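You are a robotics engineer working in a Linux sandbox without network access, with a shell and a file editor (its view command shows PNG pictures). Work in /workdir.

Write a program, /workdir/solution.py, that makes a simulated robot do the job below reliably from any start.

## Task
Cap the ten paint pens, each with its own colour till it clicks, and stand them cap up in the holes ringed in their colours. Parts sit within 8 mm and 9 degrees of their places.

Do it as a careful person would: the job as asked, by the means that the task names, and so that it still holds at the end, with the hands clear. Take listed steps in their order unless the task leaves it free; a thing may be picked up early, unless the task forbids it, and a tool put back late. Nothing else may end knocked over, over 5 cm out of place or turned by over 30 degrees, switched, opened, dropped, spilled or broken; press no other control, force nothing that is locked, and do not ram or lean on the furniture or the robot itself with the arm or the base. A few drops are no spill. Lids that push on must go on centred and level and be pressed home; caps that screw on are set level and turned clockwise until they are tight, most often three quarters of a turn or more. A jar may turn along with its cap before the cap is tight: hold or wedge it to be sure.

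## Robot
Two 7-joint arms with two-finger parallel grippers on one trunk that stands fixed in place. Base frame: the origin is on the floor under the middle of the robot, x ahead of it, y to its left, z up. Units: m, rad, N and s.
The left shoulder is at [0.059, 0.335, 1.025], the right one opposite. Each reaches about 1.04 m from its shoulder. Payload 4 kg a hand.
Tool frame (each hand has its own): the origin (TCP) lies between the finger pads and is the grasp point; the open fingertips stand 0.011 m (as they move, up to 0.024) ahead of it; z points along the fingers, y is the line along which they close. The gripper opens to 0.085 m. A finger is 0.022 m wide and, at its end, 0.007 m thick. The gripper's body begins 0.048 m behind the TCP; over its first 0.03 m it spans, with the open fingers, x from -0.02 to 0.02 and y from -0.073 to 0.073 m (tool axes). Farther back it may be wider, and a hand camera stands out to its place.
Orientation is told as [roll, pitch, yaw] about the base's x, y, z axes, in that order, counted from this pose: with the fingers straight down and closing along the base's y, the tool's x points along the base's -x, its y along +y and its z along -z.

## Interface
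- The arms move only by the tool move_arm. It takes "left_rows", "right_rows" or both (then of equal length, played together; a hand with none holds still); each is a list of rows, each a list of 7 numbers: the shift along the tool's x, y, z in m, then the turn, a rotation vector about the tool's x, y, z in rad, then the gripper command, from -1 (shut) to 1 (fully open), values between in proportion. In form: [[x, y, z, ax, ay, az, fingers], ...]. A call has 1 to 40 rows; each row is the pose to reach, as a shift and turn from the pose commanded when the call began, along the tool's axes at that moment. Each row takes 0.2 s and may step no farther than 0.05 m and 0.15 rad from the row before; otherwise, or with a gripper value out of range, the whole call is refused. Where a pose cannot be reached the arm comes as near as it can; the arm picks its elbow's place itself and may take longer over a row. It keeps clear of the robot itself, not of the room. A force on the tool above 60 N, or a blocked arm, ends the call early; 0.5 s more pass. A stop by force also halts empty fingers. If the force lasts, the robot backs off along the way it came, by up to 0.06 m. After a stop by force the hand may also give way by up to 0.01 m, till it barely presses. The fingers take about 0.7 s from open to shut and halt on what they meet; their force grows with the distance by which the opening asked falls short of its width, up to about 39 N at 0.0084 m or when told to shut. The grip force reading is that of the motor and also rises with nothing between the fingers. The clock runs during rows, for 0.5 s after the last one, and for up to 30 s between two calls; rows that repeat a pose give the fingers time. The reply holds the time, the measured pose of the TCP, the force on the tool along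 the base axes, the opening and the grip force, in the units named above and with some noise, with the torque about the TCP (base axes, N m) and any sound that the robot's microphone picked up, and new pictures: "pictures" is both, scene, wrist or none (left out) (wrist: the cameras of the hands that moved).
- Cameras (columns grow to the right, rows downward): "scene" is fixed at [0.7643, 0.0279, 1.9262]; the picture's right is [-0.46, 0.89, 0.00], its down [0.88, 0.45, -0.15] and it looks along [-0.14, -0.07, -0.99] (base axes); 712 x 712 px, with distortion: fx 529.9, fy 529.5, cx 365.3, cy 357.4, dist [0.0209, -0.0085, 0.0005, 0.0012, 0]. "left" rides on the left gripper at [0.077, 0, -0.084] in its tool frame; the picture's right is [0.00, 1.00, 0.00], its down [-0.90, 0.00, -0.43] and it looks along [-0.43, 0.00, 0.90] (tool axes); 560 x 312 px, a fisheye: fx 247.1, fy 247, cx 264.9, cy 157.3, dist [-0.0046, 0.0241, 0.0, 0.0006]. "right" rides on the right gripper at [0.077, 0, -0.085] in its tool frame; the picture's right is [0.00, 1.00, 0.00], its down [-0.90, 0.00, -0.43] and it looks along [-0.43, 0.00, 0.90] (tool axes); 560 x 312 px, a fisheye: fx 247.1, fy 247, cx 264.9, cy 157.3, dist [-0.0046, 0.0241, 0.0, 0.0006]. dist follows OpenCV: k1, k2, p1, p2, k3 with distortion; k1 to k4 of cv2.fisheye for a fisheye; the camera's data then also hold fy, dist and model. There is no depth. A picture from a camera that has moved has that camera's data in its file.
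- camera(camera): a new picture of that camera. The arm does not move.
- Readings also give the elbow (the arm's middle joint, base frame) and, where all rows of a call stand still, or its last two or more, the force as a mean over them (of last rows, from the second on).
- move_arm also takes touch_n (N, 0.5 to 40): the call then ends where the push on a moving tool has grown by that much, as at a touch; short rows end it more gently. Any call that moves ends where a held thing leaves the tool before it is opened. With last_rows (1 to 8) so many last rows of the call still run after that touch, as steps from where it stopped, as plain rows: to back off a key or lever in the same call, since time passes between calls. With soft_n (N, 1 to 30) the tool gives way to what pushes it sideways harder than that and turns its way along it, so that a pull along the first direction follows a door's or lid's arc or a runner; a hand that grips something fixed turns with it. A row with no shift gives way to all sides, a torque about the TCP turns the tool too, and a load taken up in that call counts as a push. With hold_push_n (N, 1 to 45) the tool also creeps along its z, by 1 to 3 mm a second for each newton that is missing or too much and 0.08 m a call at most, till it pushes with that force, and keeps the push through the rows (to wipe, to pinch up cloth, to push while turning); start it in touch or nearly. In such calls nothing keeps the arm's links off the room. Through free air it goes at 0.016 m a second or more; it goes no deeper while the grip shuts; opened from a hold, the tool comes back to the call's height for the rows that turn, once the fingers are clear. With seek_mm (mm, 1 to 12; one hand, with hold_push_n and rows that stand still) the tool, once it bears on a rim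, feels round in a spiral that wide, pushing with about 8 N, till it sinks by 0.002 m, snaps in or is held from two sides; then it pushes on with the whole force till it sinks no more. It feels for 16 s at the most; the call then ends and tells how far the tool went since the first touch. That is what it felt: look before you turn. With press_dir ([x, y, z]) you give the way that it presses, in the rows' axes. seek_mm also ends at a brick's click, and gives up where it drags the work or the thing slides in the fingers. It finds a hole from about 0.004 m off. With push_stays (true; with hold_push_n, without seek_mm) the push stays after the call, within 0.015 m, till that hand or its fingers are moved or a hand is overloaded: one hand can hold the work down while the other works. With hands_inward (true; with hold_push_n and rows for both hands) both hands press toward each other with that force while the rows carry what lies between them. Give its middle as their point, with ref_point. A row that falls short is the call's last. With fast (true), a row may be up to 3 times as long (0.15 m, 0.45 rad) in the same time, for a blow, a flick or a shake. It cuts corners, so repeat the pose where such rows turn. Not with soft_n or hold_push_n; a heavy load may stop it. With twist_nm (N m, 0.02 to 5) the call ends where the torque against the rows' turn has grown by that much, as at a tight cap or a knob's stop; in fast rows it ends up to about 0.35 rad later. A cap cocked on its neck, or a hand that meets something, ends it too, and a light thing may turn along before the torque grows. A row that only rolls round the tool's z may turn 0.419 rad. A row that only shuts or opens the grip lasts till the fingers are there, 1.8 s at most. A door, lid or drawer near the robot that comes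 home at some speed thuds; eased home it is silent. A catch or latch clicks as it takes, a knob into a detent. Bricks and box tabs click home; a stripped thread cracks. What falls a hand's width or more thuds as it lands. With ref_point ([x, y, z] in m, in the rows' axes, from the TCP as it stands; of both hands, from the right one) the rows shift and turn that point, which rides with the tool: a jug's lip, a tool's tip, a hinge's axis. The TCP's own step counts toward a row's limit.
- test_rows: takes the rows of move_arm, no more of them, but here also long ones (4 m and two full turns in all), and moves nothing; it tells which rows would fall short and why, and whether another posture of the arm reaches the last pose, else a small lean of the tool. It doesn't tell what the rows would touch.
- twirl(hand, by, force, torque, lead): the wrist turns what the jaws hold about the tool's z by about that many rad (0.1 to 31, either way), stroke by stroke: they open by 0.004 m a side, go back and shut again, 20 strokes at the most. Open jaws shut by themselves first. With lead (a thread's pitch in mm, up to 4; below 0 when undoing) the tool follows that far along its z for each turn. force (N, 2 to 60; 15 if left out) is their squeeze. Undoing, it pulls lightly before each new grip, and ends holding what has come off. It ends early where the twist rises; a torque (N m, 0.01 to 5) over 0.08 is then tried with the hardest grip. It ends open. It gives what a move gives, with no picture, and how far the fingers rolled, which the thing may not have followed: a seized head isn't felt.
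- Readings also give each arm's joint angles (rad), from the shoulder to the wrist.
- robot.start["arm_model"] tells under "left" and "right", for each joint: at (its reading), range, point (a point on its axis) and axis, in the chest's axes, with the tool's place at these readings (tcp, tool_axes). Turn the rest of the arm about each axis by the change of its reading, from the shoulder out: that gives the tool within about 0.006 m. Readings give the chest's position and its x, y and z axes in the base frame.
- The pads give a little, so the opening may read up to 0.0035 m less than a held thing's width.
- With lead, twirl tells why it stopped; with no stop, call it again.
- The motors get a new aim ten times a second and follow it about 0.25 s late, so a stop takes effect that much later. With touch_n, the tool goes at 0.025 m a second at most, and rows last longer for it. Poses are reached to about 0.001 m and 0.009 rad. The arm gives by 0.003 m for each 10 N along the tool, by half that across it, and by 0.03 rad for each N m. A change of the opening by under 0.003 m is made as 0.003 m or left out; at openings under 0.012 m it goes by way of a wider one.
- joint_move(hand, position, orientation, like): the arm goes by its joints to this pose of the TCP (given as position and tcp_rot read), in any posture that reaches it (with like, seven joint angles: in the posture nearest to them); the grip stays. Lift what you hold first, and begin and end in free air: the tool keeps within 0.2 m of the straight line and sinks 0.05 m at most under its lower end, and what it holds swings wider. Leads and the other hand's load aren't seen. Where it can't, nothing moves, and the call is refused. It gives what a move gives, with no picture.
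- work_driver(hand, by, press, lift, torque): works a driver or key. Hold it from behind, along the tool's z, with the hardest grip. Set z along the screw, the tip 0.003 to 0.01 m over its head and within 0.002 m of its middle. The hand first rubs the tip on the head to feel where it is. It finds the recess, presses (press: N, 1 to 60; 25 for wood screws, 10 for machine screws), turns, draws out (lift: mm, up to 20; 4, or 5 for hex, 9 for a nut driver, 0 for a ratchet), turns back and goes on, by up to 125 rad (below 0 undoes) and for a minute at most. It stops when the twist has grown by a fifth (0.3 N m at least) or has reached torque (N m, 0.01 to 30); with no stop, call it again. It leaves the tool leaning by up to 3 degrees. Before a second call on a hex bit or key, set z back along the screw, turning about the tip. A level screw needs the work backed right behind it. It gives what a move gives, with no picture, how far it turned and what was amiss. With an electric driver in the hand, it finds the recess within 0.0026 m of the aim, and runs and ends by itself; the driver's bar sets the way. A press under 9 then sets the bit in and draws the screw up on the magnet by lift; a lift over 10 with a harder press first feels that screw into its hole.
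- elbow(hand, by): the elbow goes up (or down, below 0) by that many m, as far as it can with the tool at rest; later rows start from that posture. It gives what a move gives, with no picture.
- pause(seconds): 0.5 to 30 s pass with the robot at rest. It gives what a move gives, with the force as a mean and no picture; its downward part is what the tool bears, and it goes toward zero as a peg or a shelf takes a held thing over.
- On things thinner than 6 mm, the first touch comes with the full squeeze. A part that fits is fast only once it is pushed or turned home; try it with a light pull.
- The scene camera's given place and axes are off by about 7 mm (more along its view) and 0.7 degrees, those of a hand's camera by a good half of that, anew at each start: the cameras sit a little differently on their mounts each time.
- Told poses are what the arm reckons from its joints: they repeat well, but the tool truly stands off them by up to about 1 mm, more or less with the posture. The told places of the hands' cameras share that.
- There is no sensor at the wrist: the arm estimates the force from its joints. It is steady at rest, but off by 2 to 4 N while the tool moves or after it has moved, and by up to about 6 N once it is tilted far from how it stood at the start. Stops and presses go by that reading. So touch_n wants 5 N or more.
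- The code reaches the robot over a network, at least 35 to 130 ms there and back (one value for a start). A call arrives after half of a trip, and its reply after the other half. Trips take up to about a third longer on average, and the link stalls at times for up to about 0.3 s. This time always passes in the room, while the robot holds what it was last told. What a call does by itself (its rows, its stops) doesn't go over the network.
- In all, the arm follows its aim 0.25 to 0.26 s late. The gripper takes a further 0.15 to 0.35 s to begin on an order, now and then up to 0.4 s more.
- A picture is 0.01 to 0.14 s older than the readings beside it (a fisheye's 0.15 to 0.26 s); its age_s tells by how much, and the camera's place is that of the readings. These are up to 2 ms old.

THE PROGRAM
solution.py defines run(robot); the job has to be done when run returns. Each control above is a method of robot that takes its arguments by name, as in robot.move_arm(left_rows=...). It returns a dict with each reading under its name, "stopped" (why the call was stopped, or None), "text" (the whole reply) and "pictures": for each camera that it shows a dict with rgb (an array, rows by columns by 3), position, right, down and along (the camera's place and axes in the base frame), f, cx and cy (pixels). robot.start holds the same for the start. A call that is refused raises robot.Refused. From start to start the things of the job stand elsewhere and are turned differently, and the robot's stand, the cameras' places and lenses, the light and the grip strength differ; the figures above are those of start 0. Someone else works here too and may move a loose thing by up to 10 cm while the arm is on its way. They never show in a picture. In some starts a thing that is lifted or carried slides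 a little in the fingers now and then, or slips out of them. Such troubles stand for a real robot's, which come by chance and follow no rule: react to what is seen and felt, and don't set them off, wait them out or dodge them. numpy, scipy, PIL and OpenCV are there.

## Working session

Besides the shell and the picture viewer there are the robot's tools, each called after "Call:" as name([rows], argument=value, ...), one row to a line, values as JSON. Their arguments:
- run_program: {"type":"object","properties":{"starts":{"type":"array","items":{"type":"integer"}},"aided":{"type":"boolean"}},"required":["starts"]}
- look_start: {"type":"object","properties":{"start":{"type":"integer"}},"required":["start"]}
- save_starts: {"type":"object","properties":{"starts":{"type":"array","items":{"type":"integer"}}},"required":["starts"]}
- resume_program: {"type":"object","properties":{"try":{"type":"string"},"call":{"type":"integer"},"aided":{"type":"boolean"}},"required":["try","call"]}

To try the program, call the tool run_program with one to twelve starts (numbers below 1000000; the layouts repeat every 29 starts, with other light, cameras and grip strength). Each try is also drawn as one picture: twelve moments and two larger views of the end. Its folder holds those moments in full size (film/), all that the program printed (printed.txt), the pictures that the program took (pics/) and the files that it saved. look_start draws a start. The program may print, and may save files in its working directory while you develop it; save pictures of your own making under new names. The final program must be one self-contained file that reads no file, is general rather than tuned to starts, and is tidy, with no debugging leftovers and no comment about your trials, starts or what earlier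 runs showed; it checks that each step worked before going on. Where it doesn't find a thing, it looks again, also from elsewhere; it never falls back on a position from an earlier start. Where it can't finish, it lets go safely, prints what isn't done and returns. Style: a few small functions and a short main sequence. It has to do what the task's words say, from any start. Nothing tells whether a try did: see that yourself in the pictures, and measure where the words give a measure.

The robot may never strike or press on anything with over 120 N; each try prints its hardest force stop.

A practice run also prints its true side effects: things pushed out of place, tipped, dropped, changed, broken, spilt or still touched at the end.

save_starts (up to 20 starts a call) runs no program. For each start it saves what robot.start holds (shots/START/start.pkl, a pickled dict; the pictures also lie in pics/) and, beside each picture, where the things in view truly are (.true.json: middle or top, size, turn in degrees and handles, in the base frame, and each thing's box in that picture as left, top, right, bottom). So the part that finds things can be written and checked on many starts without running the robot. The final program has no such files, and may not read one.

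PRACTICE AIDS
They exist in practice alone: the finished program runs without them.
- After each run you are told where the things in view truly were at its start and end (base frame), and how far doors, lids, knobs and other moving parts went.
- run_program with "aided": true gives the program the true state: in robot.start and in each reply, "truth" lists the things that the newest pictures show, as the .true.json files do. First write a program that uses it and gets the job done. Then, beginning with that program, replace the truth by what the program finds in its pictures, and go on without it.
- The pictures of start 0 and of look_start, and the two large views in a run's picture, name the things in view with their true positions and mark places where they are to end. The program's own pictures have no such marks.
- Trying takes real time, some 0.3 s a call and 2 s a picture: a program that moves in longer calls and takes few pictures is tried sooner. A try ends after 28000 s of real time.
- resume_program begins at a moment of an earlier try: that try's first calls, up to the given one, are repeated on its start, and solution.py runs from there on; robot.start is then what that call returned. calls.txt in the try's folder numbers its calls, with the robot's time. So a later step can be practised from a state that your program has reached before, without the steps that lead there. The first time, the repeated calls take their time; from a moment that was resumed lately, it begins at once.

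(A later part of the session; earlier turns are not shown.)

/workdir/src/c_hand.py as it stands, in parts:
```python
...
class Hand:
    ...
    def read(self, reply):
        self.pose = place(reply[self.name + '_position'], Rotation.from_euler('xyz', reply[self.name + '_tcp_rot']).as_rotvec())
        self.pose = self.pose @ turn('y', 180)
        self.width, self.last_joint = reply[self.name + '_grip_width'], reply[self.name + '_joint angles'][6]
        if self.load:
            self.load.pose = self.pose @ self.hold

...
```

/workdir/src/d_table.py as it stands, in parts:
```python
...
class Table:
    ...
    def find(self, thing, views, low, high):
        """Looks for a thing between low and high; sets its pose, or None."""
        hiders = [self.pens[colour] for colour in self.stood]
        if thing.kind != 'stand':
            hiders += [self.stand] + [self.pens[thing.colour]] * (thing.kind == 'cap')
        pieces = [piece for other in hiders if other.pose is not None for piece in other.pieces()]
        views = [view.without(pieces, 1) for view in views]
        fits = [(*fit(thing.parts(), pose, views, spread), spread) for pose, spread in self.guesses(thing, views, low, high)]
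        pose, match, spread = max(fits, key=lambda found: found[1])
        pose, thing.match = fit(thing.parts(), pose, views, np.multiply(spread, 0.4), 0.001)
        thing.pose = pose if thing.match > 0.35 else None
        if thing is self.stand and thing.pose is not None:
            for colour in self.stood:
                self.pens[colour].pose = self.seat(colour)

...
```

```bash
cd /workdir && cat mk.sh dbg.py probe1.py mock.py util.py show.py
```

```text
cd /workdir; cat src/*.py > sol.py; cat sol.py dbg.py $1 > solution.py; python3 -c "import solution"

# ======== practice instrumentation
import pickle, time, traceback, functools
np.set_printoptions(suppress=True, precision=1, linewidth=200)
_LOG = open('log.txt', 'w'); _T0 = time.time(); _S = dict(t=0, calls=0, pics=0, truth={}, job=None); _PICS = []
def say(*a): print('%5.0f %6.1f c%d p%d' % (time.time() - _T0, _S['t'], _S['calls'], _S['pics']), *a, file=_LOG, flush=True)
def P(p): return None if p is None else np.r_[p[:3, 3] * 1e3, np.degrees(np.arctan2(p[1, 0], p[0, 0])), np.degrees(np.arcsin(p[2, 0].clip(-1,1)))]
def H(h): return np.r_[h[0, 3] * 1e3, h[2, 3] * 1e3, np.degrees(np.arctan2(-h[2, 0], h[0, 0]))]
def TR(thing):
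    n = 'pen stand' if thing.kind == 'stand' else thing.colour + (' pen cap' if thing.kind == 'cap' else ' paint pen'); t = _S['truth'].get(n)
    if not t or thing.pose is None: return None
    return thing.pose[:3, 3] * 1e3 - np.array(t['centre']) * 1e3 - ([0, 0, 21] if thing.kind == 'stand' else 0)
class Spy:
    def __init__(s, robot): s.robot = robot; s.start = robot.start; s.Refused = robot.Refused
    def move_arm(s, **k):
        r = s.robot.move_arm(**k); _S['t'] = r['time']; _S['calls'] += 1
        hs = [h for h in ('left', 'right') if h + '_rows' in k]
        say('   mv', len(k[hs[0] + '_rows']), {a: b for a, b in k.items() if 'rows' not in a} or '', r['stopped'] or '', r.get('heard') or '',
            *['%s%s p%s w%.1f F%s q%s' % (h[0], '*' * (h in hs), np.array(r[h + '_position']) * 1e3, r[h + '_grip_width'] * 1e3, np.array(r[h + '_contact_force']), np.array(r[h + '_joint angles'])[2:]) for h in ('left', 'right') if h in hs or 'touch_n' in k])
        return r
    def camera(s, camera):
        r = s.robot.camera(camera=camera); _S['calls'] += 1; _S['pics'] += 1; j = _S['job']
        _S['truth'].update({t['name']: t for t in r.get('truth', [])})
        p = dict(r['pictures'][camera]); p['rgb'] = cv2.imencode('.png', p['rgb'])[1]
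        _PICS.append(dict(cam=camera, pic=p, truth=r.get('truth'), tag=_S.get('tag'), stood=list(j.table.stood),
            hands=[dict(pose=h.pose, width=h.width, mount=h.mount, gain=h.gain, hold=h.hold, load=h.load and (h.load.kind, h.load.colour)) for h in j.rig.hands],
            things=[(t.kind, t.colour, t.pose) for t in j.table.things()]))
        return r
def _wrap(cls, name, after=None, before=None):
    f = getattr(cls, name)
    def g(s, *a, **k):
        old = _S.get('tag')
        if cls is Job: _S['tag'] = name if name not in ('check_holds',) else old
        b = before(s, *a, **k) if before else None
        try: r = f(s, *a, **k)
        except Setback as e:
            if not hasattr(e, 'said'): say('SETBACK', e); e.said = 1
            raise
        finally: _S['tag'] = old
        if after: after(s, r, b, *a, **k)
        return r
    setattr(cls, name, g)
_init = Job.__init__
def _jinit(s, robot): _init(s, Spy(robot)); _S['job'] = s
Job.__init__ = _jinit
_wrap(Table, 'find', lambda s, r, b, t, *a: say('  find', t.colour, t.kind, P(t.pose), 'match %.2f' % t.match, 'err', TR(t)))
_wrap(Job, 'prepare', lambda s, *a: say('mounts', solve_mounts.last[0].x * 1e3, 'rms %.2f' % solve_mounts.last[0].fun[:-18].std(), [len(x[1]) for x in solve_mounts.last[1]]))
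_wrap(Job, 'sight_grip', lambda s, r, b, h, t, st: say('  grip', h.name, t.colour, t.kind, 'cost %.1f' % plan_pick.last[0], plan_pick.last[1] * [1e3, 1e3, 1, 1], 'gap %.1f' % (plan_pick.last[2] * 1e3), 'open %.1f' % (r[1] * 1e3)))
_wrap(Job, 'check_holds', lambda s, r, b, v: [say('  hold', h.name, h.load.kind, b[h], '->', H(h.hold), 'match %.2f' % h.load.match, 'err', TR(h.load)) for h in s.rig.hands if h.load], lambda s, v: {h: H(h.hold) for h in s.rig.hands if h.load})
_wrap(Job, 'meet', lambda s, r, *a: say('  meet cost %.1f roll' % plan_meeting.last, r[0], H(r[1]), 'pen', P(a[1].load.pose)))
_wrap(Job, 'check_mouth', lambda s, r, b, h: say('  mouth dark %.2f' % h.load.dark, H(h.hold)))
for _n in ('survey', 'pick', 'hand_over', 'press_cap', 'stand_pen', 'finish_pen'):
    _wrap(Job, _n, None, functools.partial(lambda n, s, *a: say(n.upper(), *[getattr(x, 'name', None) or getattr(x, 'kind', None) or (x if isinstance(x, str) else '') for x in a]), _n))
_run = run
def run(robot):
    try: (globals().get('probe') or _run)(robot)
    except Exception: say(traceback.format_exc()); print(traceback.format_exc()[-300:])
    finally: say('END'); pickle.dump(_PICS, open('pics.pkl', 'wb'))
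def probe(robot):
    job = Job(robot); job.prepare()
    for colour in sorted(PAINTS, key=job.crowding)[:3]:
        job.finish_pen(colour)
"""Offline stand-in for the robot: only for catching coding errors."""
import sys,os,importlib.util,numpy as np,cv2,util,pickle
from numpy.linalg import inv,norm
sys.path.insert(0,'/workdir'); import solution as S
from solution import place,shift,turn,apply,Thing,Rotation
class Mock:
    class Refused(Exception): pass
    def __init__(s,n,events=None):
        s.start=st=util.load(n); T=util.truth(n); s.t=0; s.calls=0; s.events=events or {}; s.r=np.random.default_rng(n)
        s.h={h:S.Hand(h,st) for h in('left','right')}; s.cam={}
        for k,h in s.h.items():
            p=st['pictures'][k]; c=place(p['position']); c[:3,:3]=np.c_[p['right'],p['down'],p['along']]; s.cam[k]=inv(h.pose)@c
        s.tab=tb=S.Table(); t=T['pen stand']; tb.stand.pose=place([*t['centre'][:2],.802])@turn('z',t['yaw'])
        for tr,c,sg in zip(tb.trays,('red','blue'),(1,-1)):
            t=T[c+' paint pen']; tr.pose=place([*t['centre'][:2],.76])@turn('z',t['yaw']+90)@shift(.002,.04*sg)
        for k,c in enumerate(S.PAINTS):
            t=T[c+' paint pen']; tb.pens[c].pose=place(t['centre'])@turn('z',t['yaw']+90)
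            t=T.get(c+' pen cap')
            if t: tb.caps[c].pose=place(t['centre'])@turn('z',t['yaw']-90)@turn('y',t['tilt']-90)
            else:
                sg=1 if c in('blue','pink','black') else -1
                tb.caps[c].pose=tb.trays[sg<0].pose@shift((k-7)*.05,sg*.21,.008)@turn('z',s.r.uniform(0,360))
    def rods(s): return [*s.tab.pens.values(),*s.tab.caps.values()]
    def move_arm(s,touch_n=None,**k):
        out={'stopped':None}; s.calls+=1
        for n,h in s.h.items():
            if n+'_rows' not in k: continue
            R=np.array(k[n+'_rows']); assert 1<=len(R)<=40; ps=np.concatenate([np.eye(4)[None],place(R[:,:3],R[:,3:6])]); d=S.steps(inv(ps[:-1])@ps[1:])
            assert norm(d[:,:3],axis=1).max()<=.05 and norm(d[:,3:],axis=1).max()<=.15 and abs(R[:,6]).max()<=1,d
            o=h.pose; want=(R[-1,6]+1)*.0425
            if want>.016: 
                if h.load and not s.h['left' if n=='right' else 'right'].load is h.load: s.rest(h.load)
                h.load=None
            for p in ps[1:]:
                h.pose=o@p; r=h.posture(h.pose); h.last_joint+=(r[2]-h.last_joint+np.pi)%(2*np.pi)-np.pi
                if abs(h.last_joint)>3.3 or r[0]>.735: S.say('MOCK range',n,r,h.last_joint)
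                if h.load: h.load.pose=h.pose@h.hold
                oth=s.h['left' if n=='right' else 'right']
                if h.load and h.load.kind=='cap' and oth.load and oth.load.kind=='pen':
                    e=inv(oth.load.pose)@h.load.pose
                    if norm(e[1:3,3])<.008 and 0<e[0,3]<.084:
                        if e[0,0]<0 or norm(e[1:3,3])>.003: out['stopped']='touch'; break
                        if e[0,3]<.052: out['heard']='snap'; pen=oth.load; pen.kind='capped pen'; del s.tab.caps[pen.colour]; h.load=pen; h.hold=inv(h.pose)@pen.pose; out['stopped']='touch'; break
            if want<.01 and not h.load:
                for t in s.rods():
                    b=apply(inv(h.pose),t.balls()[:,:3])
                    if ((abs(b[:,0])<.012)&(abs(b[:,1])<h.width/2)&(b[:,2]<.028)&(b[:,2]>-.014)).any(): h.load=t; h.hold=S.centred(inv(h.pose)@t.pose); t.pose=h.pose@h.hold; break
            h.width=.0148 if h.load else want
        s.t+=.5+.2*len(R)
        if s.calls in s.events: s.events[s.calls](s)
        for n,h in s.h.items():
            out.update({n+'_position':h.pose[:3,3],n+'_tcp_rot':Rotation.from_matrix((h.pose@turn('y',180))[:3,:3]).as_euler('xyz'),n+'_grip_width':h.width,n+'_joint angles':[0]*6+[h.last_joint],n+'_contact_force':[0,0,0]})
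        return {**out,'time':s.t}
    def rest(s,t):
        if t.kind=='capped pen' and norm((s.tab.seat(t.colour)-t.pose)[:2,3])<.004: t.pose=s.tab.seat(t.colour); S.say('MOCK stood',t.colour); return
        p=t.pose[:3,3].copy(); S.say('MOCK rest',t.colour,t.kind,p*1e3); p[2]=s.tab.floor(p)+.008; t.pose=place(p)@turn('z',np.degrees(np.arctan2(t.pose[1,0],t.pose[0,0])))
    def camera(s,camera):
        h=s.h[camera]; c=h.pose@s.cam[camera]; p=dict(s.start['pictures'][camera],position=c[:3,3],right=c[:3,0],down=c[:3,1],along=c[:3,2])
        v=S.View.__new__(S.View); v.picture=p; v.told=c; v.hand=h
        im=np.zeros((312*2,560*2,3),np.uint8); im[:]=S.GROUNDS['cloth']; L={**S.PAINTS,**S.GROUNDS}; tb=s.tab
        D=[(9,L['wood'],t.pieces()[0]) for t in tb.trays]+[(8,L['wood'],tb.stand.pieces()[0])]+[(7,L[l[0]],apply(tb.stand.pose,q)) for l,q in tb.stand.parts()]
        for t in s.rods():
            for (l,_),q in zip(t.parts(),t.pieces()): D.append((norm(q.mean(0)-c[:3,3]),L[l[0]],q))
            if t.kind=='cap' and (inv(t.pose)@c[:,3])[0]<-.02: D.append((D[-1][0]-1e-6,np.multiply(L[t.colour],.3),apply(t.pose,S.rod((-.02,.0066)))))
        for g in s.h.values(): D+=[(norm(q.mean(0)-c[:3,3]),(35,33,30),q.mean(0)+(q-q.mean(0))*.9) for q in g.pieces()]
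        for _,col,q in sorted(D,key=lambda d:-d[0]):
            if apply(inv(c),q)[:,2].min()>.005:
                e=S.outline(q,c[:3,3],.001)[0]; cv2.fillPoly(im,[np.round((v.pixels(e)*2+.5)*8).astype(np.int32)],tuple(map(float,col)),cv2.LINE_8,3)
        p['rgb']=((cv2.resize(im,(560,312),interpolation=cv2.INTER_AREA)+s.r.normal(0,2,(312,560,3)))/h.gain).clip(0,255).astype(np.uint8)
        tr=[dict(name=t.colour+(' pen cap' if t.kind=='cap' else ' paint pen'),centre=t.pose[:3,3].copy()) for t in s.rods()]
        return {'pictures':{camera:p},'truth':tr}
if __name__=='__main__': S.run(Mock(int(sys.argv[1])))
import pickle, json, cv2, numpy as np
def load(s): return pickle.load(open(f'shots/{s}/start.pkl','rb'))
def truth(s):
    T={}
    for c in ['scene','left','right']:
        for t in json.load(open(f'shots/{s}/pics/000_{c}.true.json'))['things']:
            T[t['name']]=t
    return T
def project(p,P):
    d=np.asarray(P,float)-np.asarray(p['position'])
    x,y,z=d@np.asarray(p['right']),d@np.asarray(p['down']),d@np.asarray(p['along'])
    k=p['dist']
    if p['model']=='fisheye':
        r=np.hypot(x,y)+1e-12; t=np.arctan2(r,z); t2=t*t
        td=t*(1+t2*(k[0]+t2*(k[1]+t2*(k[2]+t2*k[3]))))
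        u,v=x/r*td,y/r*td
    else:
        a,b=x/z,y/z; r2=a*a+b*b; s=1+r2*(k[0]+r2*(k[1]+r2*k[4]))
        u=a*s+2*k[2]*a*b+k[3]*(r2+2*a*a); v=b*s+k[2]*(r2+2*b*b)+2*k[3]*a*b
    return np.stack([p['cx']+p['f']*u,p['cy']+p['fy']*v],-1)
def ortho(p,z,x0,x1,y0,y1,res):
    # rows: x decreasing; cols: y decreasing
    xs=np.arange(x1,x0,-res); ys=np.arange(y1,y0,-res)
    X,Y=np.meshgrid(xs,ys,indexing='ij')
    uv=project(p,np.stack([X,Y,np.full_like(X,z)],-1)).astype(np.float32)
    return cv2.remap(p['rgb'],uv[...,0],uv[...,1],cv2.INTER_CUBIC)
import sys,pickle,cv2,numpy as np
def sheet(ims,name,cols=2,scale=1.7):
    ims=[cv2.resize(np.ascontiguousarray(i[...,::-1]),None,fx=scale,fy=scale,interpolation=cv2.INTER_CUBIC) for i in ims]
    H=max(i.shape[0] for i in ims);W=max(i.shape[1] for i in ims)
    ims=[cv2.copyMakeBorder(i,0,H-i.shape[0],0,W-i.shape[1],0) for i in ims]
    while len(ims)%cols: ims.append(ims[0]*0)
    cv2.imwrite(name,np.vstack([np.hstack(ims[i:i+cols]) for i in range(0,len(ims),cols)]))
if __name__=='__main__':
    L=pickle.load(open(sys.argv[1]+'/log.pkl','rb'))
    sheet([L[int(i)][2]['pictures'][L[int(i)][1]]['rgb'] for i in sys.argv[3:]],sys.argv[2])
```

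```bash
cd /workdir && python3 - <<'E'
import re
s=open('src/d_table.py').read()
s=s.replace("hiders += [self.stand] + [self.pens[thing.colour]] * (thing.kind == 'cap')","hiders += [self.stand, self.pens[thing.colour]] if thing.kind == 'cap' else [self.stand]")
open('src/d_table.py','w').write(s)
E
sh mk.sh probe1.py; time python3 mock.py 0; cut -c1-190 log.txt | grep -v "   mv" | tail -70
```

```text
   27   15.3 c15 p10   find brown cap [ 725.1 -504.3  768.9    6.9   -0. ] match 0.97 err [0.1 0.7 0.9]
   28   15.3 c15 p10   find black cap [775.  504.8 768.2 112.3  -0.5] match 0.99 err [ 0.  -0.2  0.2]
   28   15.3 c15 p10 mounts [ 0.   0.  -0.  -0.3  0.2 -0.3  0.   0.  -0.   0.3 -0.   0.1  0.  -0.  -0.  -0.1 -0.2 -0. ] rms 0.06 [9, 7, 10, 9, 8, 9, 6, 7, 10, 10]
   28   15.3 c15 p10 FINISH_PEN pink
   28   15.3 c15 p10 PICK right pen 
   29   20.2 c17 p11   find pink pen [ 673.2 -187.   782.     0.     0.8] match 0.94 err [ 0.2 -0.   1. ]
   29   20.2 c17 p11   grip right pink pen cost 0.1 [0.  9.  0.4 0.6] gap 3.3 open 20.8
   29   24.2 c21 p11 PICK left cap
   29   26.5 c23 p12   find pink cap [676.2 505.3 770.9  14.5  -1. ] match 1.00 err [1.2 0.3 2.9]
   29   26.5 c23 p12   grip left pink cap cost 0.0 [ 0.   4.5 -1.8 -0.2] gap 1000.0 open 26.5
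   29   30.5 c28 p13   hold left cap [-0.  19.5 -1.8] -> [ 0.1 20.2  1.4] match 1.00 err [1.4 0.4 2.2]
   29   30.5 c28 p13   hold right pen [12.  14.9  0.4] -> [12.  14.9  0.4] match 0.00 err [-0.1 -0.   1. ]
   29   30.5 c28 p13   mouth dark 1.00 [ 0.1 20.2  1.4]
   29   30.5 c28 p13 PRESS_CAP right left
   30   33.2 c31 p15   hold left cap [ 0.1 20.2  1.4] -> [-1.3 22.3 -0.4] match 1.00 err [-0.   0.1  0.1]
   30   33.2 c31 p15   hold right pen [12.  14.9  0.4] -> [11.9 15.6 -0.6] match 0.87 err [ 0.1 -0.2  0.3]
   30   33.2 c31 p15   meet cost 0.0 roll 270 [-50.6  21.5   1.4] pen [ 656.7   -6.2 1024.3   20.7   14.2]
   30   38.4 c37 p15 HAND_OVER right 
   30   40.5 c40 p17   hold right capped pen [11.9 15.6 -0.6] -> [11.8 14.9  0.8] match 0.81 err [-0.3 -0.6  0.8]
   30   40.5 c40 p17   meet cost 0.3 roll 270 [-24.1  66.7  65. ] pen [ 667.7  -12.7 1016.3   60.    46.4]
   30   45.0 c45 p17 STAND_PEN left
   31   47.1 c48 p19   hold left capped pen [-24.1  66.7  65. ] -> [-24.1  66.6  65. ] match 0.80 err [-0.1  0.   0.2]
   32   47.1 c48 p19   find  stand [689.  -26.1 802.   40.    0. ] match 1.00 err None
   32   48.8 c50 p20   hold left capped pen [-24.1  66.6  65. ] -> [-22.1  62.6  65.4] match 0.81 err [ 0.  -0.   4.6]
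   32   50.4 c52 p20 MOCK stood pink
   32   52.2 c55 p21 FINISH_PEN orange
   32   52.2 c55 p21 PICK left pen 
   33   55.5 c57 p22   find orange pen [ 673.  -220.9  782.3   -0.2   -0.2] match 0.89 err [0.  0.1 1.3]
   33   55.5 c57 p22   grip left orange pen cost 0.5 [ -1.    7.1 -20.3 -13.5] gap 3.9 open 21.4
   33   59.7 c61 p22 PICK right cap
   33   64.0 c63 p23   find orange cap [ 750.1 -508.   770.8  118.8   -0.1] match 1.00 err [ 0.1 -1.   2.8]
   34   64.0 c63 p23   grip right orange cap cost 1.0 [-13.6   4.5   6.6  -8.1] gap 3.6 open 21.1
   34   68.0 c68 p24   hold left pen [ 12.2  21.5 -20.3] -> [ 12.2  21.5 -20.3] match 0.00 err [0.2 0.  1.3]
   34   68.0 c68 p24   hold right cap [-13.5  18.  173.4] -> [-13.5  18.  173.4] match 0.00 err [ 0.1 -1.   2.8]
   34   68.0 c68 p24   mouth dark 1.00 [-13.5  18.   -6.6]
   34   68.0 c68 p24 PRESS_CAP left right
   34   70.7 c71 p26   hold left pen [ 12.2  21.5 -20.3] -> [ 12.3  21.5 -21.7] match 0.85 err [0.4 0.8 1. ]
   34   70.7 c71 p26   hold right cap [-13.5  18.   -6.6] -> [-14.9  21.1  -8.4] match 1.00 err [ 0.   0.3 -0.2]
   34   70.7 c71 p26   meet cost 0.0 roll 90 [-63.9  12.2  -6.6] pen [ 656.2    6.8 1030.   -20.9   -1.1]
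   34   75.9 c77 p26 HAND_OVER left 
   35   78.8 c80 p28   hold left capped pen [ 12.3  21.5 -21.7] -> [ 11.3  20.2 -18.6] match 0.84 err [-1.1  2.   1.1]
   35   78.8 c80 p28   meet cost 0.3 roll 30 [-14.8  70.1  75. ] pen [ 671.4   18.6 1020.   -81.3   33. ]
   35   83.3 c85 p28 STAND_PEN right
   35   86.4 c88 p30   hold right capped pen [-14.8  70.1  75. ] -> [-13.   70.2  74. ] match 0.81 err [-0.2 -0.1 -0.9]
   36   86.4 c88 p30   find  stand [689. -26. 802.  40.  -0.] match 0.99 err None
   37   88.3 c90 p31   hold right capped pen [-13.   70.2  74. ] -> [-12.   67.7  73.9] match 0.80 err [0.  0.  1.8]
   37   89.9 c92 p31 MOCK stood orange
   37   91.7 c95 p32 FINISH_PEN green
   37   91.7 c95 p32 PICK left pen 
   38   95.8 c97 p33   find green pen [673.3 187.  782.1  -0.1   1. ] match 0.95 err [ 0.3 -0.   1.1]
   38   95.8 c97 p33   grip left green pen cost 0.1 [-0.   9.   1.1 -1.2] gap 3.3 open 20.8
   38   99.8 c101 p33 PICK right cap
   38  102.5 c103 p34   find green cap [ 783.1 -180.8  769.8  109.3    0.6] match 0.99 err [ 0.1 -0.8  1.8]
   39  102.5 c103 p34   grip right green cap cost 2.2 [-10.6   1.    0.4 -10.3] gap 1.7 open 20.5
   39  106.5 c108 p35   hold left pen [12.  14.8  1.1] -> [12.  14.8  1.1] match 0.00 err [-0.   0.   1.1]
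   39  106.5 c108 p35   hold right cap [-10.6  22.9 179.6] -> [  -9.8   22.8 -179.3] match 0.98 err [ 0.2 -1.6  1.9]
   39  106.5 c108 p35   mouth dark 0.30 [  -9.8   22.8 -179.3]
   39  106.5 c108 p35 PRESS_CAP left right
   39  111.6 c111 p37   hold left pen [12.  14.8  1.1] -> [11.9 15.9  0. ] match 0.86 err [-0.1  0.  -0.1]
   39  111.6 c111 p37   hold right cap [  -9.8   22.8 -179.3] -> [-11.4  25.  178.6] match 0.99 err [ 0.1  0.1 -0.2]
   39  111.6 c111 p37   meet cost 0.8 roll 90 [  40.9   22.2 -179.3] pen [ 691.3   -7.  1039.6  161.   -30.5]
   39  116.8 c117 p37 HAND_OVER left 
   40  123.1 c120 p39   hold left capped pen [11.9 15.9  0. ] -> [11.8 14.8  1.1] match 0.87 err [-0.4  0.6  0.8]
   40  123.1 c120 p39   meet cost 0.3 roll 90 [-32.7  61.7  55. ] pen [ 667.5   12.9 1016.6  -60.    46. ]
   40  127.6 c125 p39 STAND_PEN right
   40  129.7 c128 p41   hold right capped pen [-32.7  61.7  55. ] -> [-32.8  61.8  54.8] match 0.79 err [-0.1 -0.  -0. ]
   41  129.7 c128 p41   find  stand [688.8 -25.8 802.3  40.   -0. ] match 1.00 err None
   41  131.6 c130 p42   hold right capped pen [-32.8  61.8  54.8] -> [-31.2  59.6  55.1] match 0.79 err [0.1 0.  2.7]
   41  133.2 c132 p42 MOCK stood green
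   41  135.0 c135 p43 END
real	0m41.986s
user	0m40.463s
sys	0m0.735s
```

Call:
run_program(starts=[0,25,13], aided=true)

```text
start 0: the program ran to its end; ended at 74 s after 35 calls; force stops 0; side effects: pen pink is still touched; pen pink cap is still touched; picture: runs/009_start0/film.png
truly, at the start (base frame, m): pen stand middle [0.689, -0.026, 0.781], turned 40.0 degrees; red paint pen middle [0.673, 0.255, 0.781], turned -90.0 degrees; orange paint pen middle [0.673, -0.221, 0.781], turned -90.0 degrees; yellow paint pen middle [0.673, 0.323, 0.781], turned -90.0 degrees; green paint pen middle [0.673, 0.187, 0.781], turned -90.0 degrees; teal paint pen middle [0.673, -0.289, 0.781], turned -90.0 degrees; blue paint pen middle [0.673, -0.255, 0.781], turned -90.0 degrees; purple paint pen middle [0.673, 0.289, 0.781], turned -90.0 degrees; pink paint pen middle [0.673, -0.187, 0.781], turned -90.0 degrees; brown paint pen middle [0.673, -0.323, 0.781], turned -90.0 degrees; black paint pen middle [0.673, 0.221, 0.781], turned -90.0 degrees; red pen cap middle [0.609, -0.445, 0.768], turned 49.0 degrees; orange pen cap middle [0.75, -0.507, 0.768], turned 29.0 degrees; yellow pen cap middle [0.567, 0.359, 0.768], turned -147.0 degrees; green pen cap middle [0.783, -0.18, 0.768], turned -161.0 degrees; teal pen cap middle [0.565, 0.429, 0.768], turned 119.0 degrees
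truly, at the end (base frame, m): pen stand middle [0.689, -0.026, 0.781], turned 40.0 degrees; red paint pen middle [0.673, 0.255, 0.781], turned -90.0 degrees; orange paint pen middle [0.673, -0.221, 0.781], turned -90.0 degrees; yellow paint pen middle [0.673, 0.323, 0.781], turned -90.0 degrees; green paint pen middle [0.673, 0.187, 0.781], turned -90.0 degrees; teal paint pen middle [0.673, -0.289, 0.781], turned -90.0 degrees; blue paint pen middle [0.673, -0.255, 0.781], turned -90.0 degrees; purple paint pen middle [0.673, 0.289, 0.781], turned -90.0 degrees; pink paint pen middle [0.659, -0.005, 1.024], turned -81.0 degrees; brown paint pen middle [0.673, -0.323, 0.781], turned -90.0 degrees; black paint pen middle [0.673, 0.221, 0.781], turned -90.0 degrees; red pen cap middle [0.609, -0.445, 0.768], turned 49.0 degrees; orange pen cap middle [0.75, -0.507, 0.768], turned 29.0 degrees; yellow pen cap middle [0.567, 0.359, 0.768], turned -147.0 degrees; green pen cap middle [0.783, -0.18, 0.768], turned -161.0 degrees; blue pen cap middle [0.736, 0.436, 0.768], turned -97.0 degrees
olution.py", line 828, in press_cap
    self.rig.move({cap_hand: [at(0)]})
    ~~~~~~~~~~~~~^^^^^^^^^^^^^^^^^^^^^
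  File "solution.py", line 431, in move
    raise Setback(f'the {lost.colour} {lost.kind} slipped from the {hand.name} hand')
<run_path>.Setback: the pink cap slipped from the left hand

start 25: the program ran to its end; ended at 76 s after 34 calls; force stops 0; side effects: pen pink is still touched; pen pink cap is still touched; picture: runs/009_start25/film.png
truly, at the start (base frame, m): pen stand middle [0.726, -0.175, 0.781], turned -179.0 degrees; red paint pen middle [0.723, 0.155, 0.781], turned -90.0 degrees; orange paint pen middle [0.731, -0.308, 0.781], turned -85.0 degrees; yellow paint pen middle [0.723, 0.223, 0.781], turned -90.0 degrees; green paint pen middle [0.723, 0.087, 0.781], turned -90.0 degrees; teal paint pen middle [0.737, -0.375, 0.781], turned -85.0 degrees; blue paint pen middle [0.734, -0.341, 0.781], turned -85.0 degrees; purple paint pen middle [0.723, 0.189, 0.781], turned -90.0 degrees; pink paint pen middle [0.729, -0.274, 0.781], turned -85.0 degrees; brown paint pen middle [0.74, -0.409, 0.781], turned -85.0 degrees; black paint pen middle [0.723, 0.121, 0.781], turned -90.0 degrees; red pen cap middle [0.725, -0.449, 0.774], turned -159.0 degrees; orange pen cap middle [0.813, -0.534, 0.768], turned 91.0 degrees; yellow pen cap middle [0.626, 0.225, 0.768], turned -1.0 degrees; green pen cap middle [0.618, -0.479, 0.768], turned -39.0 degrees; teal pen cap middle [0.738, 0.297, 0.774], turned 144.0 degrees
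truly, at the end (base frame, m): pen stand middle [0.715, -0.107, 0.781], turned 179.0 degrees; red paint pen middle [0.723, 0.155, 0.781], turned -90.0 degrees; orange paint pen middle [0.731, -0.307, 0.781], turned -85.0 degrees; yellow paint pen middle [0.723, 0.223, 0.781], turned -90.0 degrees; green paint pen middle [0.723, 0.087, 0.781], turned -90.0 degrees; teal paint pen middle [0.737, -0.374, 0.781], turned -85.0 degrees; blue paint pen middle [0.734, -0.341, 0.781], turned -85.0 degrees; purple paint pen middle [0.723, 0.189, 0.781], turned -90.0 degrees; pink paint pen middle [0.659, -0.007, 1.026], turned -53.0 degrees; brown paint pen middle [0.74, -0.408, 0.781], turned -85.0 degrees; black paint pen middle [0.723, 0.121, 0.781], turned -90.0 degrees; orange pen cap middle [0.813, -0.534, 0.768], turned 91.0 degrees; yellow pen cap middle [0.626, 0.225, 0.768], turned -1.0 degrees; green pen cap middle [0.618, -0.479, 0.768], turned -39.0 degrees; teal pen cap middle [0.738, 0.297, 0.774], turned 144.0 degrees; blue pen cap middle [0.742, 0.37, 0.768], turned -91.0 degrees
~~~~~~~~~~~^^^^^^^^^^^^^^^^^^^^
  File "solution.py", line 972, in g
    try: r = f(s, *a, **k)
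             ~^^^^^^^^^^^^
  File "solution.py", line 827, in press_cap
    raise Setback(f'the {cap.colour} cap stopped {short * 1000:.0f} mm short')
<run_path>.Setback: the pink cap stopped 35 mm short

start 13: the program ran to its end; ended at 80 s after 35 calls; force stops 0; side effects: pen green is still touched; pen green cap is still touched; picture: runs/009_start13/film.png
truly, at the start (base frame, m): pen stand middle [0.627, 0.112, 0.781], turned -79.0 degrees; red paint pen middle [0.573, 0.355, 0.781], turned -90.0 degrees; orange paint pen middle [0.599, -0.131, 0.781], turned -97.0 degrees; yellow paint pen middle [0.573, 0.423, 0.781], turned -90.0 degrees; green paint pen middle [0.573, 0.287, 0.781], turned -90.0 degrees; teal paint pen middle [0.591, -0.199, 0.781], turned -97.0 degrees; blue paint pen middle [0.595, -0.165, 0.781], turned -97.0 degrees; purple paint pen middle [0.573, 0.389, 0.781], turned -90.0 degrees; pink paint pen middle [0.603, -0.098, 0.781], turned -97.0 degrees; brown paint pen middle [0.587, -0.233, 0.781], turned -97.0 degrees; black paint pen middle [0.573, 0.321, 0.781], turned -90.0 degrees; red pen cap middle [0.507, -0.261, 0.774], turned -7.0 degrees; orange pen cap middle [0.612, -0.312, 0.786], turned -97.0 degrees; yellow pen cap middle [0.468, 0.329, 0.768], turned -11.0 degrees; green pen cap middle [0.585, -0.272, 0.786], turned -97.0 degrees; teal pen cap middle [0.684, 0.289, 0.768], turned 144.0 degrees
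truly, at the end (base frame, m): pen stand middle [0.627, 0.112, 0.781], turned -79.0 degrees; red paint pen middle [0.573, 0.355, 0.781], turned -90.0 degrees; orange paint pen middle [0.599, -0.131, 0.781], turned -97.0 degrees; yellow paint pen middle [0.573, 0.423, 0.781], turned -90.0 degrees; green paint pen middle [0.596, 0.017, 1.02], turned -157.0 degrees; teal paint pen middle [0.591, -0.199, 0.781], turned -97.0 degrees; blue paint pen middle [0.595, -0.165, 0.781], turned -97.0 degrees; purple paint pen middle [0.573, 0.389, 0.781], turned -90.0 degrees; pink paint pen middle [0.603, -0.098, 0.781], turned -97.0 degrees; brown paint pen middle [0.587, -0.233, 0.781], turned -97.0 degrees; black paint pen middle [0.573, 0.321, 0.781], turned -90.0 degrees; red pen cap middle [0.507, -0.261, 0.774], turned -7.0 degrees; orange pen cap middle [0.612, -0.312, 0.786], turned -97.0 degrees; yellow pen cap middle [0.468, 0.329, 0.768], turned -11.0 degrees; green pen cap middle [0.607, -0.067, 1.071], turned -150.0 degrees; teal pen cap middle [0.684, 0.289, 0.768], turned 144.0 degrees
~~~~~~~~~~~^^^^^^^^^^^^^^^^^^^^
  File "solution.py", line 972, in g
    try: r = f(s, *a, **k)
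             ~^^^^^^^^^^^^
  File "solution.py", line 827, in press_cap
    raise Setback(f'the {cap.colour} cap stopped {short * 1000:.0f} mm short')
<run_path>.Setback: the green cap stopped 5 mm short
```

```bash
cd /workdir; grep -v "   mv" runs/009_start0/log.txt | cut -c1-200 | head -48;  grep "   mv" runs/009_start0/log.txt | cut -c1-260 | tail -16
```

```text
    0    0.0 c0 p0 SURVEY 
   25    7.7 c6 p4   find  stand [688.4 -23.9 795.8  40.    0. ] match 0.66 err [-0.6  2.1 -6.2]
   61   20.0 c15 p10   find  stand [689.7 -26.9 801.5  39.7  -0. ] match 0.70 err [ 0.7 -0.9 -0.5]
   62   20.0 c15 p10   find  tray [676.  294.3 760.    0.1  -0. ] match 0.99 err None
   62   20.0 c15 p10   find  tray [ 675.8 -295.8  760.    -0.3    0. ] match 0.98 err None
   63   20.0 c15 p10   find red pen [674.  254.7 782.3   0.3   0.7] match 0.77 err [ 1.  -0.3  1.3]
   64   20.0 c15 p10   find orange pen [ 673.3 -221.6  780.5   -0.2    1.4] match 0.68 err [ 0.3 -0.6 -0.5]
   66   20.0 c15 p10   find yellow pen [673.6 321.6 781.4   0.8   1. ] match 0.94 err [ 0.6 -1.4  0.4]
   68   20.0 c15 p10   find green pen [673.9 187.4 781.2  -0.3   0.3] match 0.89 err [0.9 0.4 0.2]
   70   20.0 c15 p10   find teal pen [ 673.5 -288.   784.7   -0.7    0.1] match 0.79 err [0.5 1.  3.7]
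   72   20.0 c15 p10   find blue pen [ 673.5 -255.4  782.7    0.5    1.3] match 0.67 err [ 0.5 -0.4  1.7]
   73   20.0 c15 p10   find purple pen [675.2 288.5 782.5   0.1   2.5] match 0.91 err [ 2.2 -0.5  1.5]
   74   20.0 c15 p10   find pink pen [ 673.7 -187.2  780.7   -0.5    1.3] match 0.85 err [ 0.7 -0.2 -0.3]
   76   20.0 c15 p10   find brown pen [ 674.6 -322.8  781.7   -0.3    1.3] match 0.84 err [1.6 0.2 0.7]
   78   20.0 c15 p10   find black pen [675.  220.7 780.   -0.1  -0.2] match 0.89 err [ 2.  -0.3 -1. ]
   78   20.0 c15 p10   find red cap [ 609.8 -444.3  767.7  140.7    0.5] match 0.97 err [ 0.8  0.7 -0.3]
   79   20.0 c15 p10   find orange cap [ 750.6 -507.9  767.2  121.8    0.6] match 0.98 err [ 0.6 -0.9 -0.8]
   80   20.0 c15 p10   find yellow cap [567.2 357.7 771.1 123.2  -2.1] match 0.97 err [ 0.2 -1.3  3.1]
   81   20.0 c15 p10   find green cap [ 782.3 -181.6  767.5  110.7    1.3] match 0.95 err [-0.7 -1.6 -0.5]
   81   20.0 c15 p10   find teal cap [566.4 428.  768.7  26.6   0.7] match 1.00 err [ 1.4 -1.   0.7]
   82   20.0 c15 p10   find blue cap [736.7 435.4 769.   -3.3  -1.2] match 1.00 err None
   82   20.0 c15 p10   find purple cap [ 651.  -362.6  774.7   47.1    0.3] match 0.99 err None
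   83   20.0 c15 p10   find pink cap [661.7 448.5 768.7  -6.3   0. ] match 0.98 err None
   83   20.0 c15 p10   find brown cap [ 699.1 -352.2  774.8 -174.6    1.8] match 0.65 err None
   83   20.0 c15 p10   find black cap [712.3 357.4 773.7  17.1   0. ] match 0.77 err None
   83   20.0 c15 p10 mounts [-1.2 -3.3 -0.6 -1.6  1.7 -1.   2.1  0.  -7.1  0.   2.8 -5.3  2.  -1.7 -6.9 -4.3  3.5 -2.5] rms 0.42 [8, 6, 10, 8, 7, 5, 8, 6, 9, 10]
   83   20.0 c15 p10 FINISH_PEN pink
   84   20.0 c15 p10 PICK right pen 
  115   48.8 c17 p11   find pink pen [ 672.4 -186.9  779.6   -0.7    2.7] match 0.88 err [-0.6  0.1 -1.4]
  115   48.8 c17 p11   grip right pink pen cost 0.1 [0.1 8.1 2.8 7.2] gap 3.6 open 21.1
  122   55.1 c21 p11 PICK left cap
  129   57.3 c23 p12   find pink cap [664.1 448.7 773.7 173.5  -0.1] match 1.00 err None
  129   57.3 c23 p12   grip left pink cap cost 0.0 [0.  4.5 1.  1.3] gap 6.6 open 24.1
  141   63.4 c28 p13   hold left cap [ -0.   19.8 179.2] -> [   0.8   21.4 -175.5] match 0.99 err None
  141   63.4 c28 p13   hold right pen [11.6 15.   2.9] -> [11.6 15.   2.9] match 0.00 err [ 0.  -0.6 -0.9]
  141   63.4 c28 p13   mouth dark 1.06 [ 0.8 21.4  4.5]
  141   63.4 c28 p13 PRESS_CAP right left
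  152   66.5 c31 p15   hold left cap [ 0.8 21.4  4.5] -> [-1.6 25.6 -0.1] match 0.96 err None
  152   66.5 c31 p15   hold right pen [11.6 15.   2.9] -> [11.4 15.1  2.2] match 0.50 err [-1.   0.3 -0.9]
  152   66.5 c31 p15   meet cost 0.0 roll 270 [-49.8  25.4   4.5] pen [ 656.     0.3 1024.1    0.4   14.4]
  168   73.5 c35 p15 SETBACK the pink cap slipped from the left hand
  168   73.5 c35 p15 Traceback (most recent call last):
  File "solution.py", line 993, in run
    try: (globals().get('probe') or _run)(robot)
         ~~~~~~~~~~~~~~~~~~~~~~~~~~~~~~~~^^^^^^^
  File "solution.py", line 999, in probe
    job.finish_pen(colour)
    ~~~~~~~~~~~~~~^^^^^^^^
   46   20.0 c13 p8    mv 13    l* p[661.   51.5 898.8] w29.6 F[ 1.9  1.8 -0.6] q[-1.2  1.4  0.7  0.7  2. ] r* p[660.8 -98.1 898. ] w30.0 F[0.9 0.2 4. ] q[-1.2  1.4  0.6  0.7  2.1]
  112   48.8 c16 p10    mv 22    l* p[ 639.8  420.3 1049.2] w29.6 F[ 1.4 -0.2 -0.8] q[-0.4  1.2  0.2  1.2  0. ] r* p[ 661.3 -193.4  866.4] w36.0 F[0.1 0.  1.3] q[-0.2  1.1  0.1  1.2 -0.3]
  117   50.9 c18 p11    mv 4    r* p[ 660.7 -192.   816.9] w20.8 F[0.9 1.7 1.9] q[-0.2  1.2  0.   1.  -0.2]
  118   52.4 c19 p11    mv 1 {'touch_n': 8}   l p[ 639.7  420.4 1049.1] w29.6 F[ 1.4 -0.1  0. ] q[-0.4  1.2  0.2  1.2  0. ] r* p[ 660.8 -188.3  794.3] w20.8 F[1.3 1.4 1.3] q[-0.2  1.2  0.   1.  -0.2]
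  120   53.7 c20 p11    mv 1    r* p[ 660.8 -188.5  794.5] w14.8 F[1.5 1.2 1.4] q[-0.2  1.2  0.   1.  -0.2]
  122   55.1 c21 p11    mv 4    r* p[ 660.6 -195.6  874.1] w14.8 F[ 0.7 -0.3  1.4] q[-0.2  1.1  0.   1.2 -0.2]
  127   57.3 c22 p11    mv 8    l* p[656.5 454.8 857.4] w36.8 F[0.6 0.7 0.4] q[-0.4  1.1  0.3  1.1  0.2] r* p[ 639.9 -420.6 1050. ] w14.8 F[-0.1  0.1  1. ] q[-0.2  1.2  0.1  1.2  0.1]
  132   59.2 c24 p12    mv 4    l* p[663.9 450.2 815.4] w24.8 F[1.2 0.6 0.2] q[-0.4  1.1  0.3  1.1  0.1]
  134   60.7 c25 p12    mv 1 {'touch_n': 8}   l* p[663.7 448.9 793.6] w24.8 F[0.8 0.8 0.7] q[-0.3  1.1  0.3  1.   0.1] r p[ 639.9 -420.6 1049.7] w14.8 F[0.2 0.2 0. ] q[-0.2  1.2  0.1  1.2  0.1]
  137   62.1 c26 p12    mv 1    l* p[663.8 448.9 793.5] w14.8 F[0.9 0.6 0.4] q[-0.3  1.1  0.3  1.   0.1]
  140   63.4 c27 p12    mv 4    l* p[662.4 449.8 873.4] w14.8 F[1.4 1.2 1.3] q[-0.4  1.1  0.3  1.2  0.2]
  148   66.5 c29 p13    mv 11    l* p[ 702.2  121.7 1041.7] w14.8 F[ 4.   0.4 -1.2] q[-0.8  1.  -0.3  1.2  0.1] r* p[ 642.6   -9.7 1033. ] w14.8 F[1.  1.2 3.2] q[-0.5  1.2 -0.4  0.9 -0. ]
  156   68.7 c32 p15    mv 5    l* p[ 745.1   20.9 1064. ] w14.8 F[ 3.8  1.9 -0.7] q[-0.7  0.8 -0.3  1.1 -0. ]
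  161   70.8 c33 p15    mv 1 {'touch_n': 8}   l* p[ 708.8   21.  1054.1] w14.4 F[ 3.   0.4 -1.3] q[-0.8  1.  -0.3  1.   0. ] r p[ 642.6   -9.7 1032.9] w14.8 F[2.  1.4 1.8] q[-0.5  1.2 -0.4  0.9 -0. ]
  165   72.5 c34 p15    mv 1 {'touch_n': 25}  snap l* p[ 691.8   26.  1051.3] w9.6 F[10.9  5.2  3.6] q[-0.8  1.2 -0.3  0.9  0. ] r p[ 635.    -7.8 1029.5] w14.8 F[-6.4  0.  -1.3] q[-0.5  1.2 -0.4  0.9 -0. ]
  168   73.5 c35 p15    mv 1  stopped in row 1 (left hand): the held thing left the tool; the commanded pose is now the measured one  l* p[ 685.5   20.5 1049.8] w0.0 F[ 2.6  3.9 -1.1] q[-0.8  1.1 -0.3  0.9  0. ]
```

```bash
cd /workdir && for s in 25 13; do sed -n '/FINISH/,$p' runs/009_start$s/log.txt | cut -c1-250 | grep -v '^ *File\|^    \(try\|ret\|self\|job\|~\|rais\)' | head -40; done
```

```text
   84   25.1 c15 p10 FINISH_PEN pink
   84   25.1 c15 p10 PICK right pen 
  109   53.3 c16 p10    mv 29    l* p[ 639.2  420.  1048.9] w29.7 F[-0.2 -0.5  1.8] q[-0.4  1.2  0.2  1.2  0. ] r* p[ 707.9 -253.8  864.8] w36.1 F[-0.1  0.4  0.5] q[-0.3  1.   0.5  1.2 -0.3]
  111   53.3 c17 p11   find pink pen [ 727.3 -273.2  778.3    5.4    2.8] match 0.95 err [-1.7  0.8 -2.7]
  111   53.3 c17 p11   grip right pink pen cost 0.9 [-0.   7.5  0.6 -4.6] gap 1.8 open 20.5
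  115   55.5 c18 p11    mv 5    r* p[ 713.4 -271.9  815.9] w19.9 F[-0.3 -0.4  0.6] q[-0.3  1.   0.4  1.2 -0.2]
  116   56.9 c19 p11    mv 1 {'touch_n': 8}   l p[ 639.6  420.8 1049. ] w29.7 F[-0.6 -0.2  1.5] q[-0.4  1.2  0.2  1.2  0. ] r* p[ 714.7 -272.6  794.1] w19.9 F[-1.3 -0.4  1.1] q[-0.3  1.   0.4  1.1 -0.2]
  118   58.1 c20 p11    mv 1    r* p[ 714.8 -272.9  794.1] w14.8 F[-0.8 -0.4 -0.5] q[-0.3  1.   0.4  1.1 -0.2]
  121   59.5 c21 p11    mv 4    r* p[ 712.  -268.2  874.3] w14.8 F[-0.2 -0.3  0.8] q[-0.4  0.9  0.4  1.3 -0.2]
  121   59.5 c21 p11 PICK left cap
  125   61.8 c22 p11    mv 8    l* p[669.  286.  863.2] w35.6 F[0.3 0.9 0.4] q[-0.2  1.1  0.2  1.2 -0.8] r* p[ 638.8 -420.7 1049.2] w14.8 F[1.7 2.3 1.1] q[-0.5  1.2  0.2  1.2 -0. ]
  127   61.8 c23 p12   find pink cap [658.2 279.1 771.5  36.1   2.5] match 0.98 err None
  127   61.8 c23 p12   grip left pink cap cost 0.9 [12.3  3.4  2.5 -0.1] gap 3.6 open 21.1
  130   63.7 c24 p12    mv 4    l* p[668.  286.2 814.8] w20.7 F[0.3 1.5 0.7] q[-0.2  1.1  0.2  1.1 -0.8]
  132   65.3 c25 p12    mv 1 {'touch_n': 8}   l* p[669.  286.9 793.4] w20.7 F[0.7 0.5 0. ] q[-0.2  1.2  0.2  1.  -0.8] r p[ 638.7 -421.  1049.2] w14.8 F[0.4 1.  1.4] q[-0.5  1.2  0.2  1.2 -0. ]
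  135   66.5 c26 p12    mv 1    l* p[668.7 286.5 792.9] w16.8 F[ 0.5  1.1 -0.2] q[-0.2  1.2  0.2  1.  -0.8]
  138   67.9 c27 p12    mv 4    l* p[667.9 286.6 873.2] w16.8 F[ 1.3 -0.1  0.3] q[-0.2  1.1  0.2  1.2 -0.8]
  140   67.9 c28 p13   hold left cap [-12.9  21.4   2.4] -> [-10.6  18.7   2.4] match 0.98 err None
  140   67.9 c28 p13   hold right pen [11.7 16.4  0.5] -> [11.7 16.4  0.5] match 0.00 err [-0.7  0.  -2.6]
  140   67.9 c28 p13   mouth dark 0.54 [-10.6  18.7   2.4]
  140   67.9 c28 p13 PRESS_CAP right left
  146   71.0 c29 p13    mv 11    l* p[ 676.7  126.2 1042.5] w16.8 F[ 1.4 -0.3  1. ] q[-0.9  1.5 -0.3  0.6 -0.1] r* p[ 651.8  -21.  1034.7] w14.8 F[ 1.   3.1 -0.6] q[-0.8  0.9 -0.1  1.2  0.1]
  151   71.0 c31 p15   hold left cap [-10.6  18.7   2.4] -> [-11.2  18.9   2.2] match 0.87 err None
  151   71.0 c31 p15   hold right pen [11.7 16.4  0.5] -> [11.3 15.6 -1.4] match 0.73 err [-1.7  0.3 -1. ]
  151   71.0 c31 p15   meet cost 0.0 roll 270 [-61.3  20.9   2.4] pen [ 661.3   -6.7 1026.    21.4   13.5]
  154   73.1 c32 p15    mv 5    l* p[ 750.8   43.7 1063.1] w16.8 F[ 0.8 -1.2  1.6] q[-0.7  1.1 -0.2  0.7 -0.3]
  158   74.8 c33 p15    mv 1 {'touch_n': 8} stopped in row 1 (left hand): the force on the tool changed by as much as was asked; the commanded pose now lies on the row's line, as far along as the tool got  l* p[ 738.2   40.3 1059.3] w16.8 F[0.1 0.  1
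  159   75.8 c34 p15    mv 1    l* p[ 764.7   46.8 1065.7] w16.8 F[ 0.  -0.1  0.4] q[-0.7  1.  -0.2  0.8 -0.3]
  159   75.8 c34 p15 SETBACK the pink cap stopped 35 mm short
  159   75.8 c34 p15 Traceback (most recent call last):
         ~~~~~~~~~~~~~~~~~~~~~~~~~~~~~~~~^^^^^^^
             ~^^^^^^^^^^^^
             ~^^^^^^^^^^^^
<run_path>.Setback: the pink cap stopped 35 mm short

  159   75.8 c34 p15 END
   83   25.3 c15 p10 FINISH_PEN green
   83   25.3 c15 p10 PICK left pen 
  108   55.2 c16 p10    mv 27    l* p[561.8 292.5 864.5] w36.4 F[-1.2  1.3  0.4] q[-0.7  1.6  0.5  1.  -0.4] r* p[ 641.1 -419.3 1051.3] w30.5 F[ 3.4 -1.8  1.5] q[-0.1  1.2  0.   1.2  0.1]
  110   55.2 c17 p11   find green pen [573.  286.7 779.8  -0.2   1.9] match 0.92 err [-0.  -0.3 -1.2]
  110   55.2 c17 p11   grip left green pen cost 0.0 [ 0.1  8.5  1.8 -6.2] gap 3.9 open 21.4
  111   57.1 c18 p11    mv 4    l* p[561.5 291.  816.6] w21.6 F[-0.9  0.1 -0.4] q[-0.7  1.6  0.5  0.9 -0.4]
  113   58.5 c19 p11    mv 1 {'touch_n': 8}   l* p[561.1 289.  795.3] w21.6 F[-1.   0.8  1.4] q[-0.7  1.6  0.5  0.8 -0.4] r p[ 641.1 -419.3 1051.3] w30.5 F[ 3.2 -1.7  1. ] q[-0.1  1.2  0.   1.2  0.1]
  115   59.7 c20 p11    mv 1    l* p[561.  288.7 795.3] w14.8 F[-1.1  0.4  1.7] q[-0.7  1.6  0.5  0.8 -0.4]
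  117   61.1 c21 p11    mv 4    l* p[560.7 294.9 875.1] w14.8 F[-1.1  0.4 -0.2] q[-0.8  1.6  0.4  1.  -0.4]
  117   61.1 c21 p11 PICK right cap
  122   63.2 c22 p11    mv 7    l* p[ 640.   419.8 1051. ] w14.8 F[-0.8  0.1  0.3] q[-0.8  1.2  0.5  1.2 -0.1] r* p[ 582.8 -271.8  881.6] w36.4 F[ 0.5 -0.6  0.7] q[-0.1  1.5  0.1  1.  -0.2]
  124   63.2 c23 p12   find green cap [ 585.8 -272.5  784.7   78.2   90. ] match 0.76 err [ 0.8 -0.5 -1.3]
  124   63.2 c23 p12   grip right green cap cost 0.0 [-0.1  8.  -1.5  0.2] gap 6.4 open 23.9
  126   65.2 c24 p12    mv 4    r* p[ 585.2 -272.7  831. ] w24.4 F[0.3 1.  1.1] q[-0.1  1.5  0.1  0.9 -0.2]
  129   66.8 c25 p12    mv 1 {'touch_n': 8}   l p[ 640.   419.4 1050.8] w14.8 F[-0.5  0.4  0.4] q[-0.8  1.2  0.5  1.2 -0.1] r* p[ 585.5 -272.7  808.4] w24.4 F[ 2.1 -1.3  1.8] q[-0.1  1.6  0.1  0.8 -0.2]
  132   68.0 c26 p12    mv 1    r* p[ 585.6 -272.8  808.6] w16.8 F[ 1.7 -2.1  2. ] q[-0.1  1.6  0.1  0.8 -0.2]
  136   69.4 c27 p12    mv 4    r* p[ 583.8 -272.6  889.4] w16.8 F[ 3.8 -0.4  0.9] q[-0.1  1.5  0.1  1.  -0.2]
  137   69.4 c28 p13   hold left pen [12.  15.6  1.9] -> [12.  15.6  1.9] match 0.00 err [-0.4  0.3 -1.1]
  137   69.4 c28 p13   hold right cap [-0.5 23.9 88.4] -> [-2.  27.2 89.1] match 0.59 err [-0.4  0.6 -4.8]
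  137   69.4 c28 p13   mouth dark 0.94 [-2.  27.2 89.1]
  137   69.4 c28 p13 PRESS_CAP left right
  147   73.6 c29 p13    mv 17    l* p[ 587.8   33.4 1026.7] w14.8 F[ 0.1 -0.2 -0.5] q[-1.1  1.6  0.7  0.7  0.3] r* p[641.  -77.3 995.3] w16.8 F[ 2.2 -0.5  1.9] q[-0.3  1.1 -0.8  1.4 -0.3]
  151   73.6 c31 p15   hold left pen [12.  15.6  1.9] -> [11.6 15.4  1.7] match 0.79 err [ 1.   0.5 -0.7]
  151   73.6 c31 p15   hold right cap [-2.  27.2 89.1] -> [ 0.4 21.3 92.6] match 0.39 err [ 1.5 -1.3  0.2]
  151   73.6 c31 p15   meet cost 0.2 roll 30 [-2.8 77.9 89.1] pen [ 596.    17.5 1019.3  -80.1   29.6]
  154   75.4 c32 p15    mv 4    r* p[ 613.7  -83.3 1076.7] w16.8 F[ 1.  -1.   0.7] q[-0.4  1.  -0.8  1.5 -0.5]
  159   77.5 c33 p15    mv 1 {'touch_n': 8}   l p[ 587.7   33.4 1027.4] w14.8 F[-2.6  0.9  0.9] q[-1.1  1.6  0.7  0.7  0.3] r* p[ 607.8  -48.9 1057.2] w16.5 F[3.6 0.1 0.5] q[-0.4  1.1 -0.8  1.4 -0.4]
  163   79.1 c34 p15    mv 1 {'touch_n': 25}   l p[ 588.8   43.5 1019.9] w14.8 F[-5.  11.5 -5.5] q[-1.1  1.6  0.7  0.7  0.3] r* p[ 609.1  -36.6 1048. ] w16.5 F[  4.3 -13.6   8.3] q[-0.4  1.1 -0.8  1.4 -0.4]
  166   80.1 c35 p15    mv 2    r* p[ 612.   -86.3 1081.6] w16.5 F[1.7 0.  1.2] q[-0.4  1.  -0.8  1.5 -0.5]
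  166   80.1 c35 p15 SETBACK the green cap stopped 5 mm short
  166   80.1 c35 p15 Traceback (most recent call last):
         ~~~~~~~~~~~~~~~~~~~~~~~~~~~~~~~~^^^^^^^
             ~^^^^^^^^^^^^
             ~^^^^^^^^^^^^
<run_path>.Setback: the green cap stopped 5 mm short

  166   80.1 c35 p15 END
```

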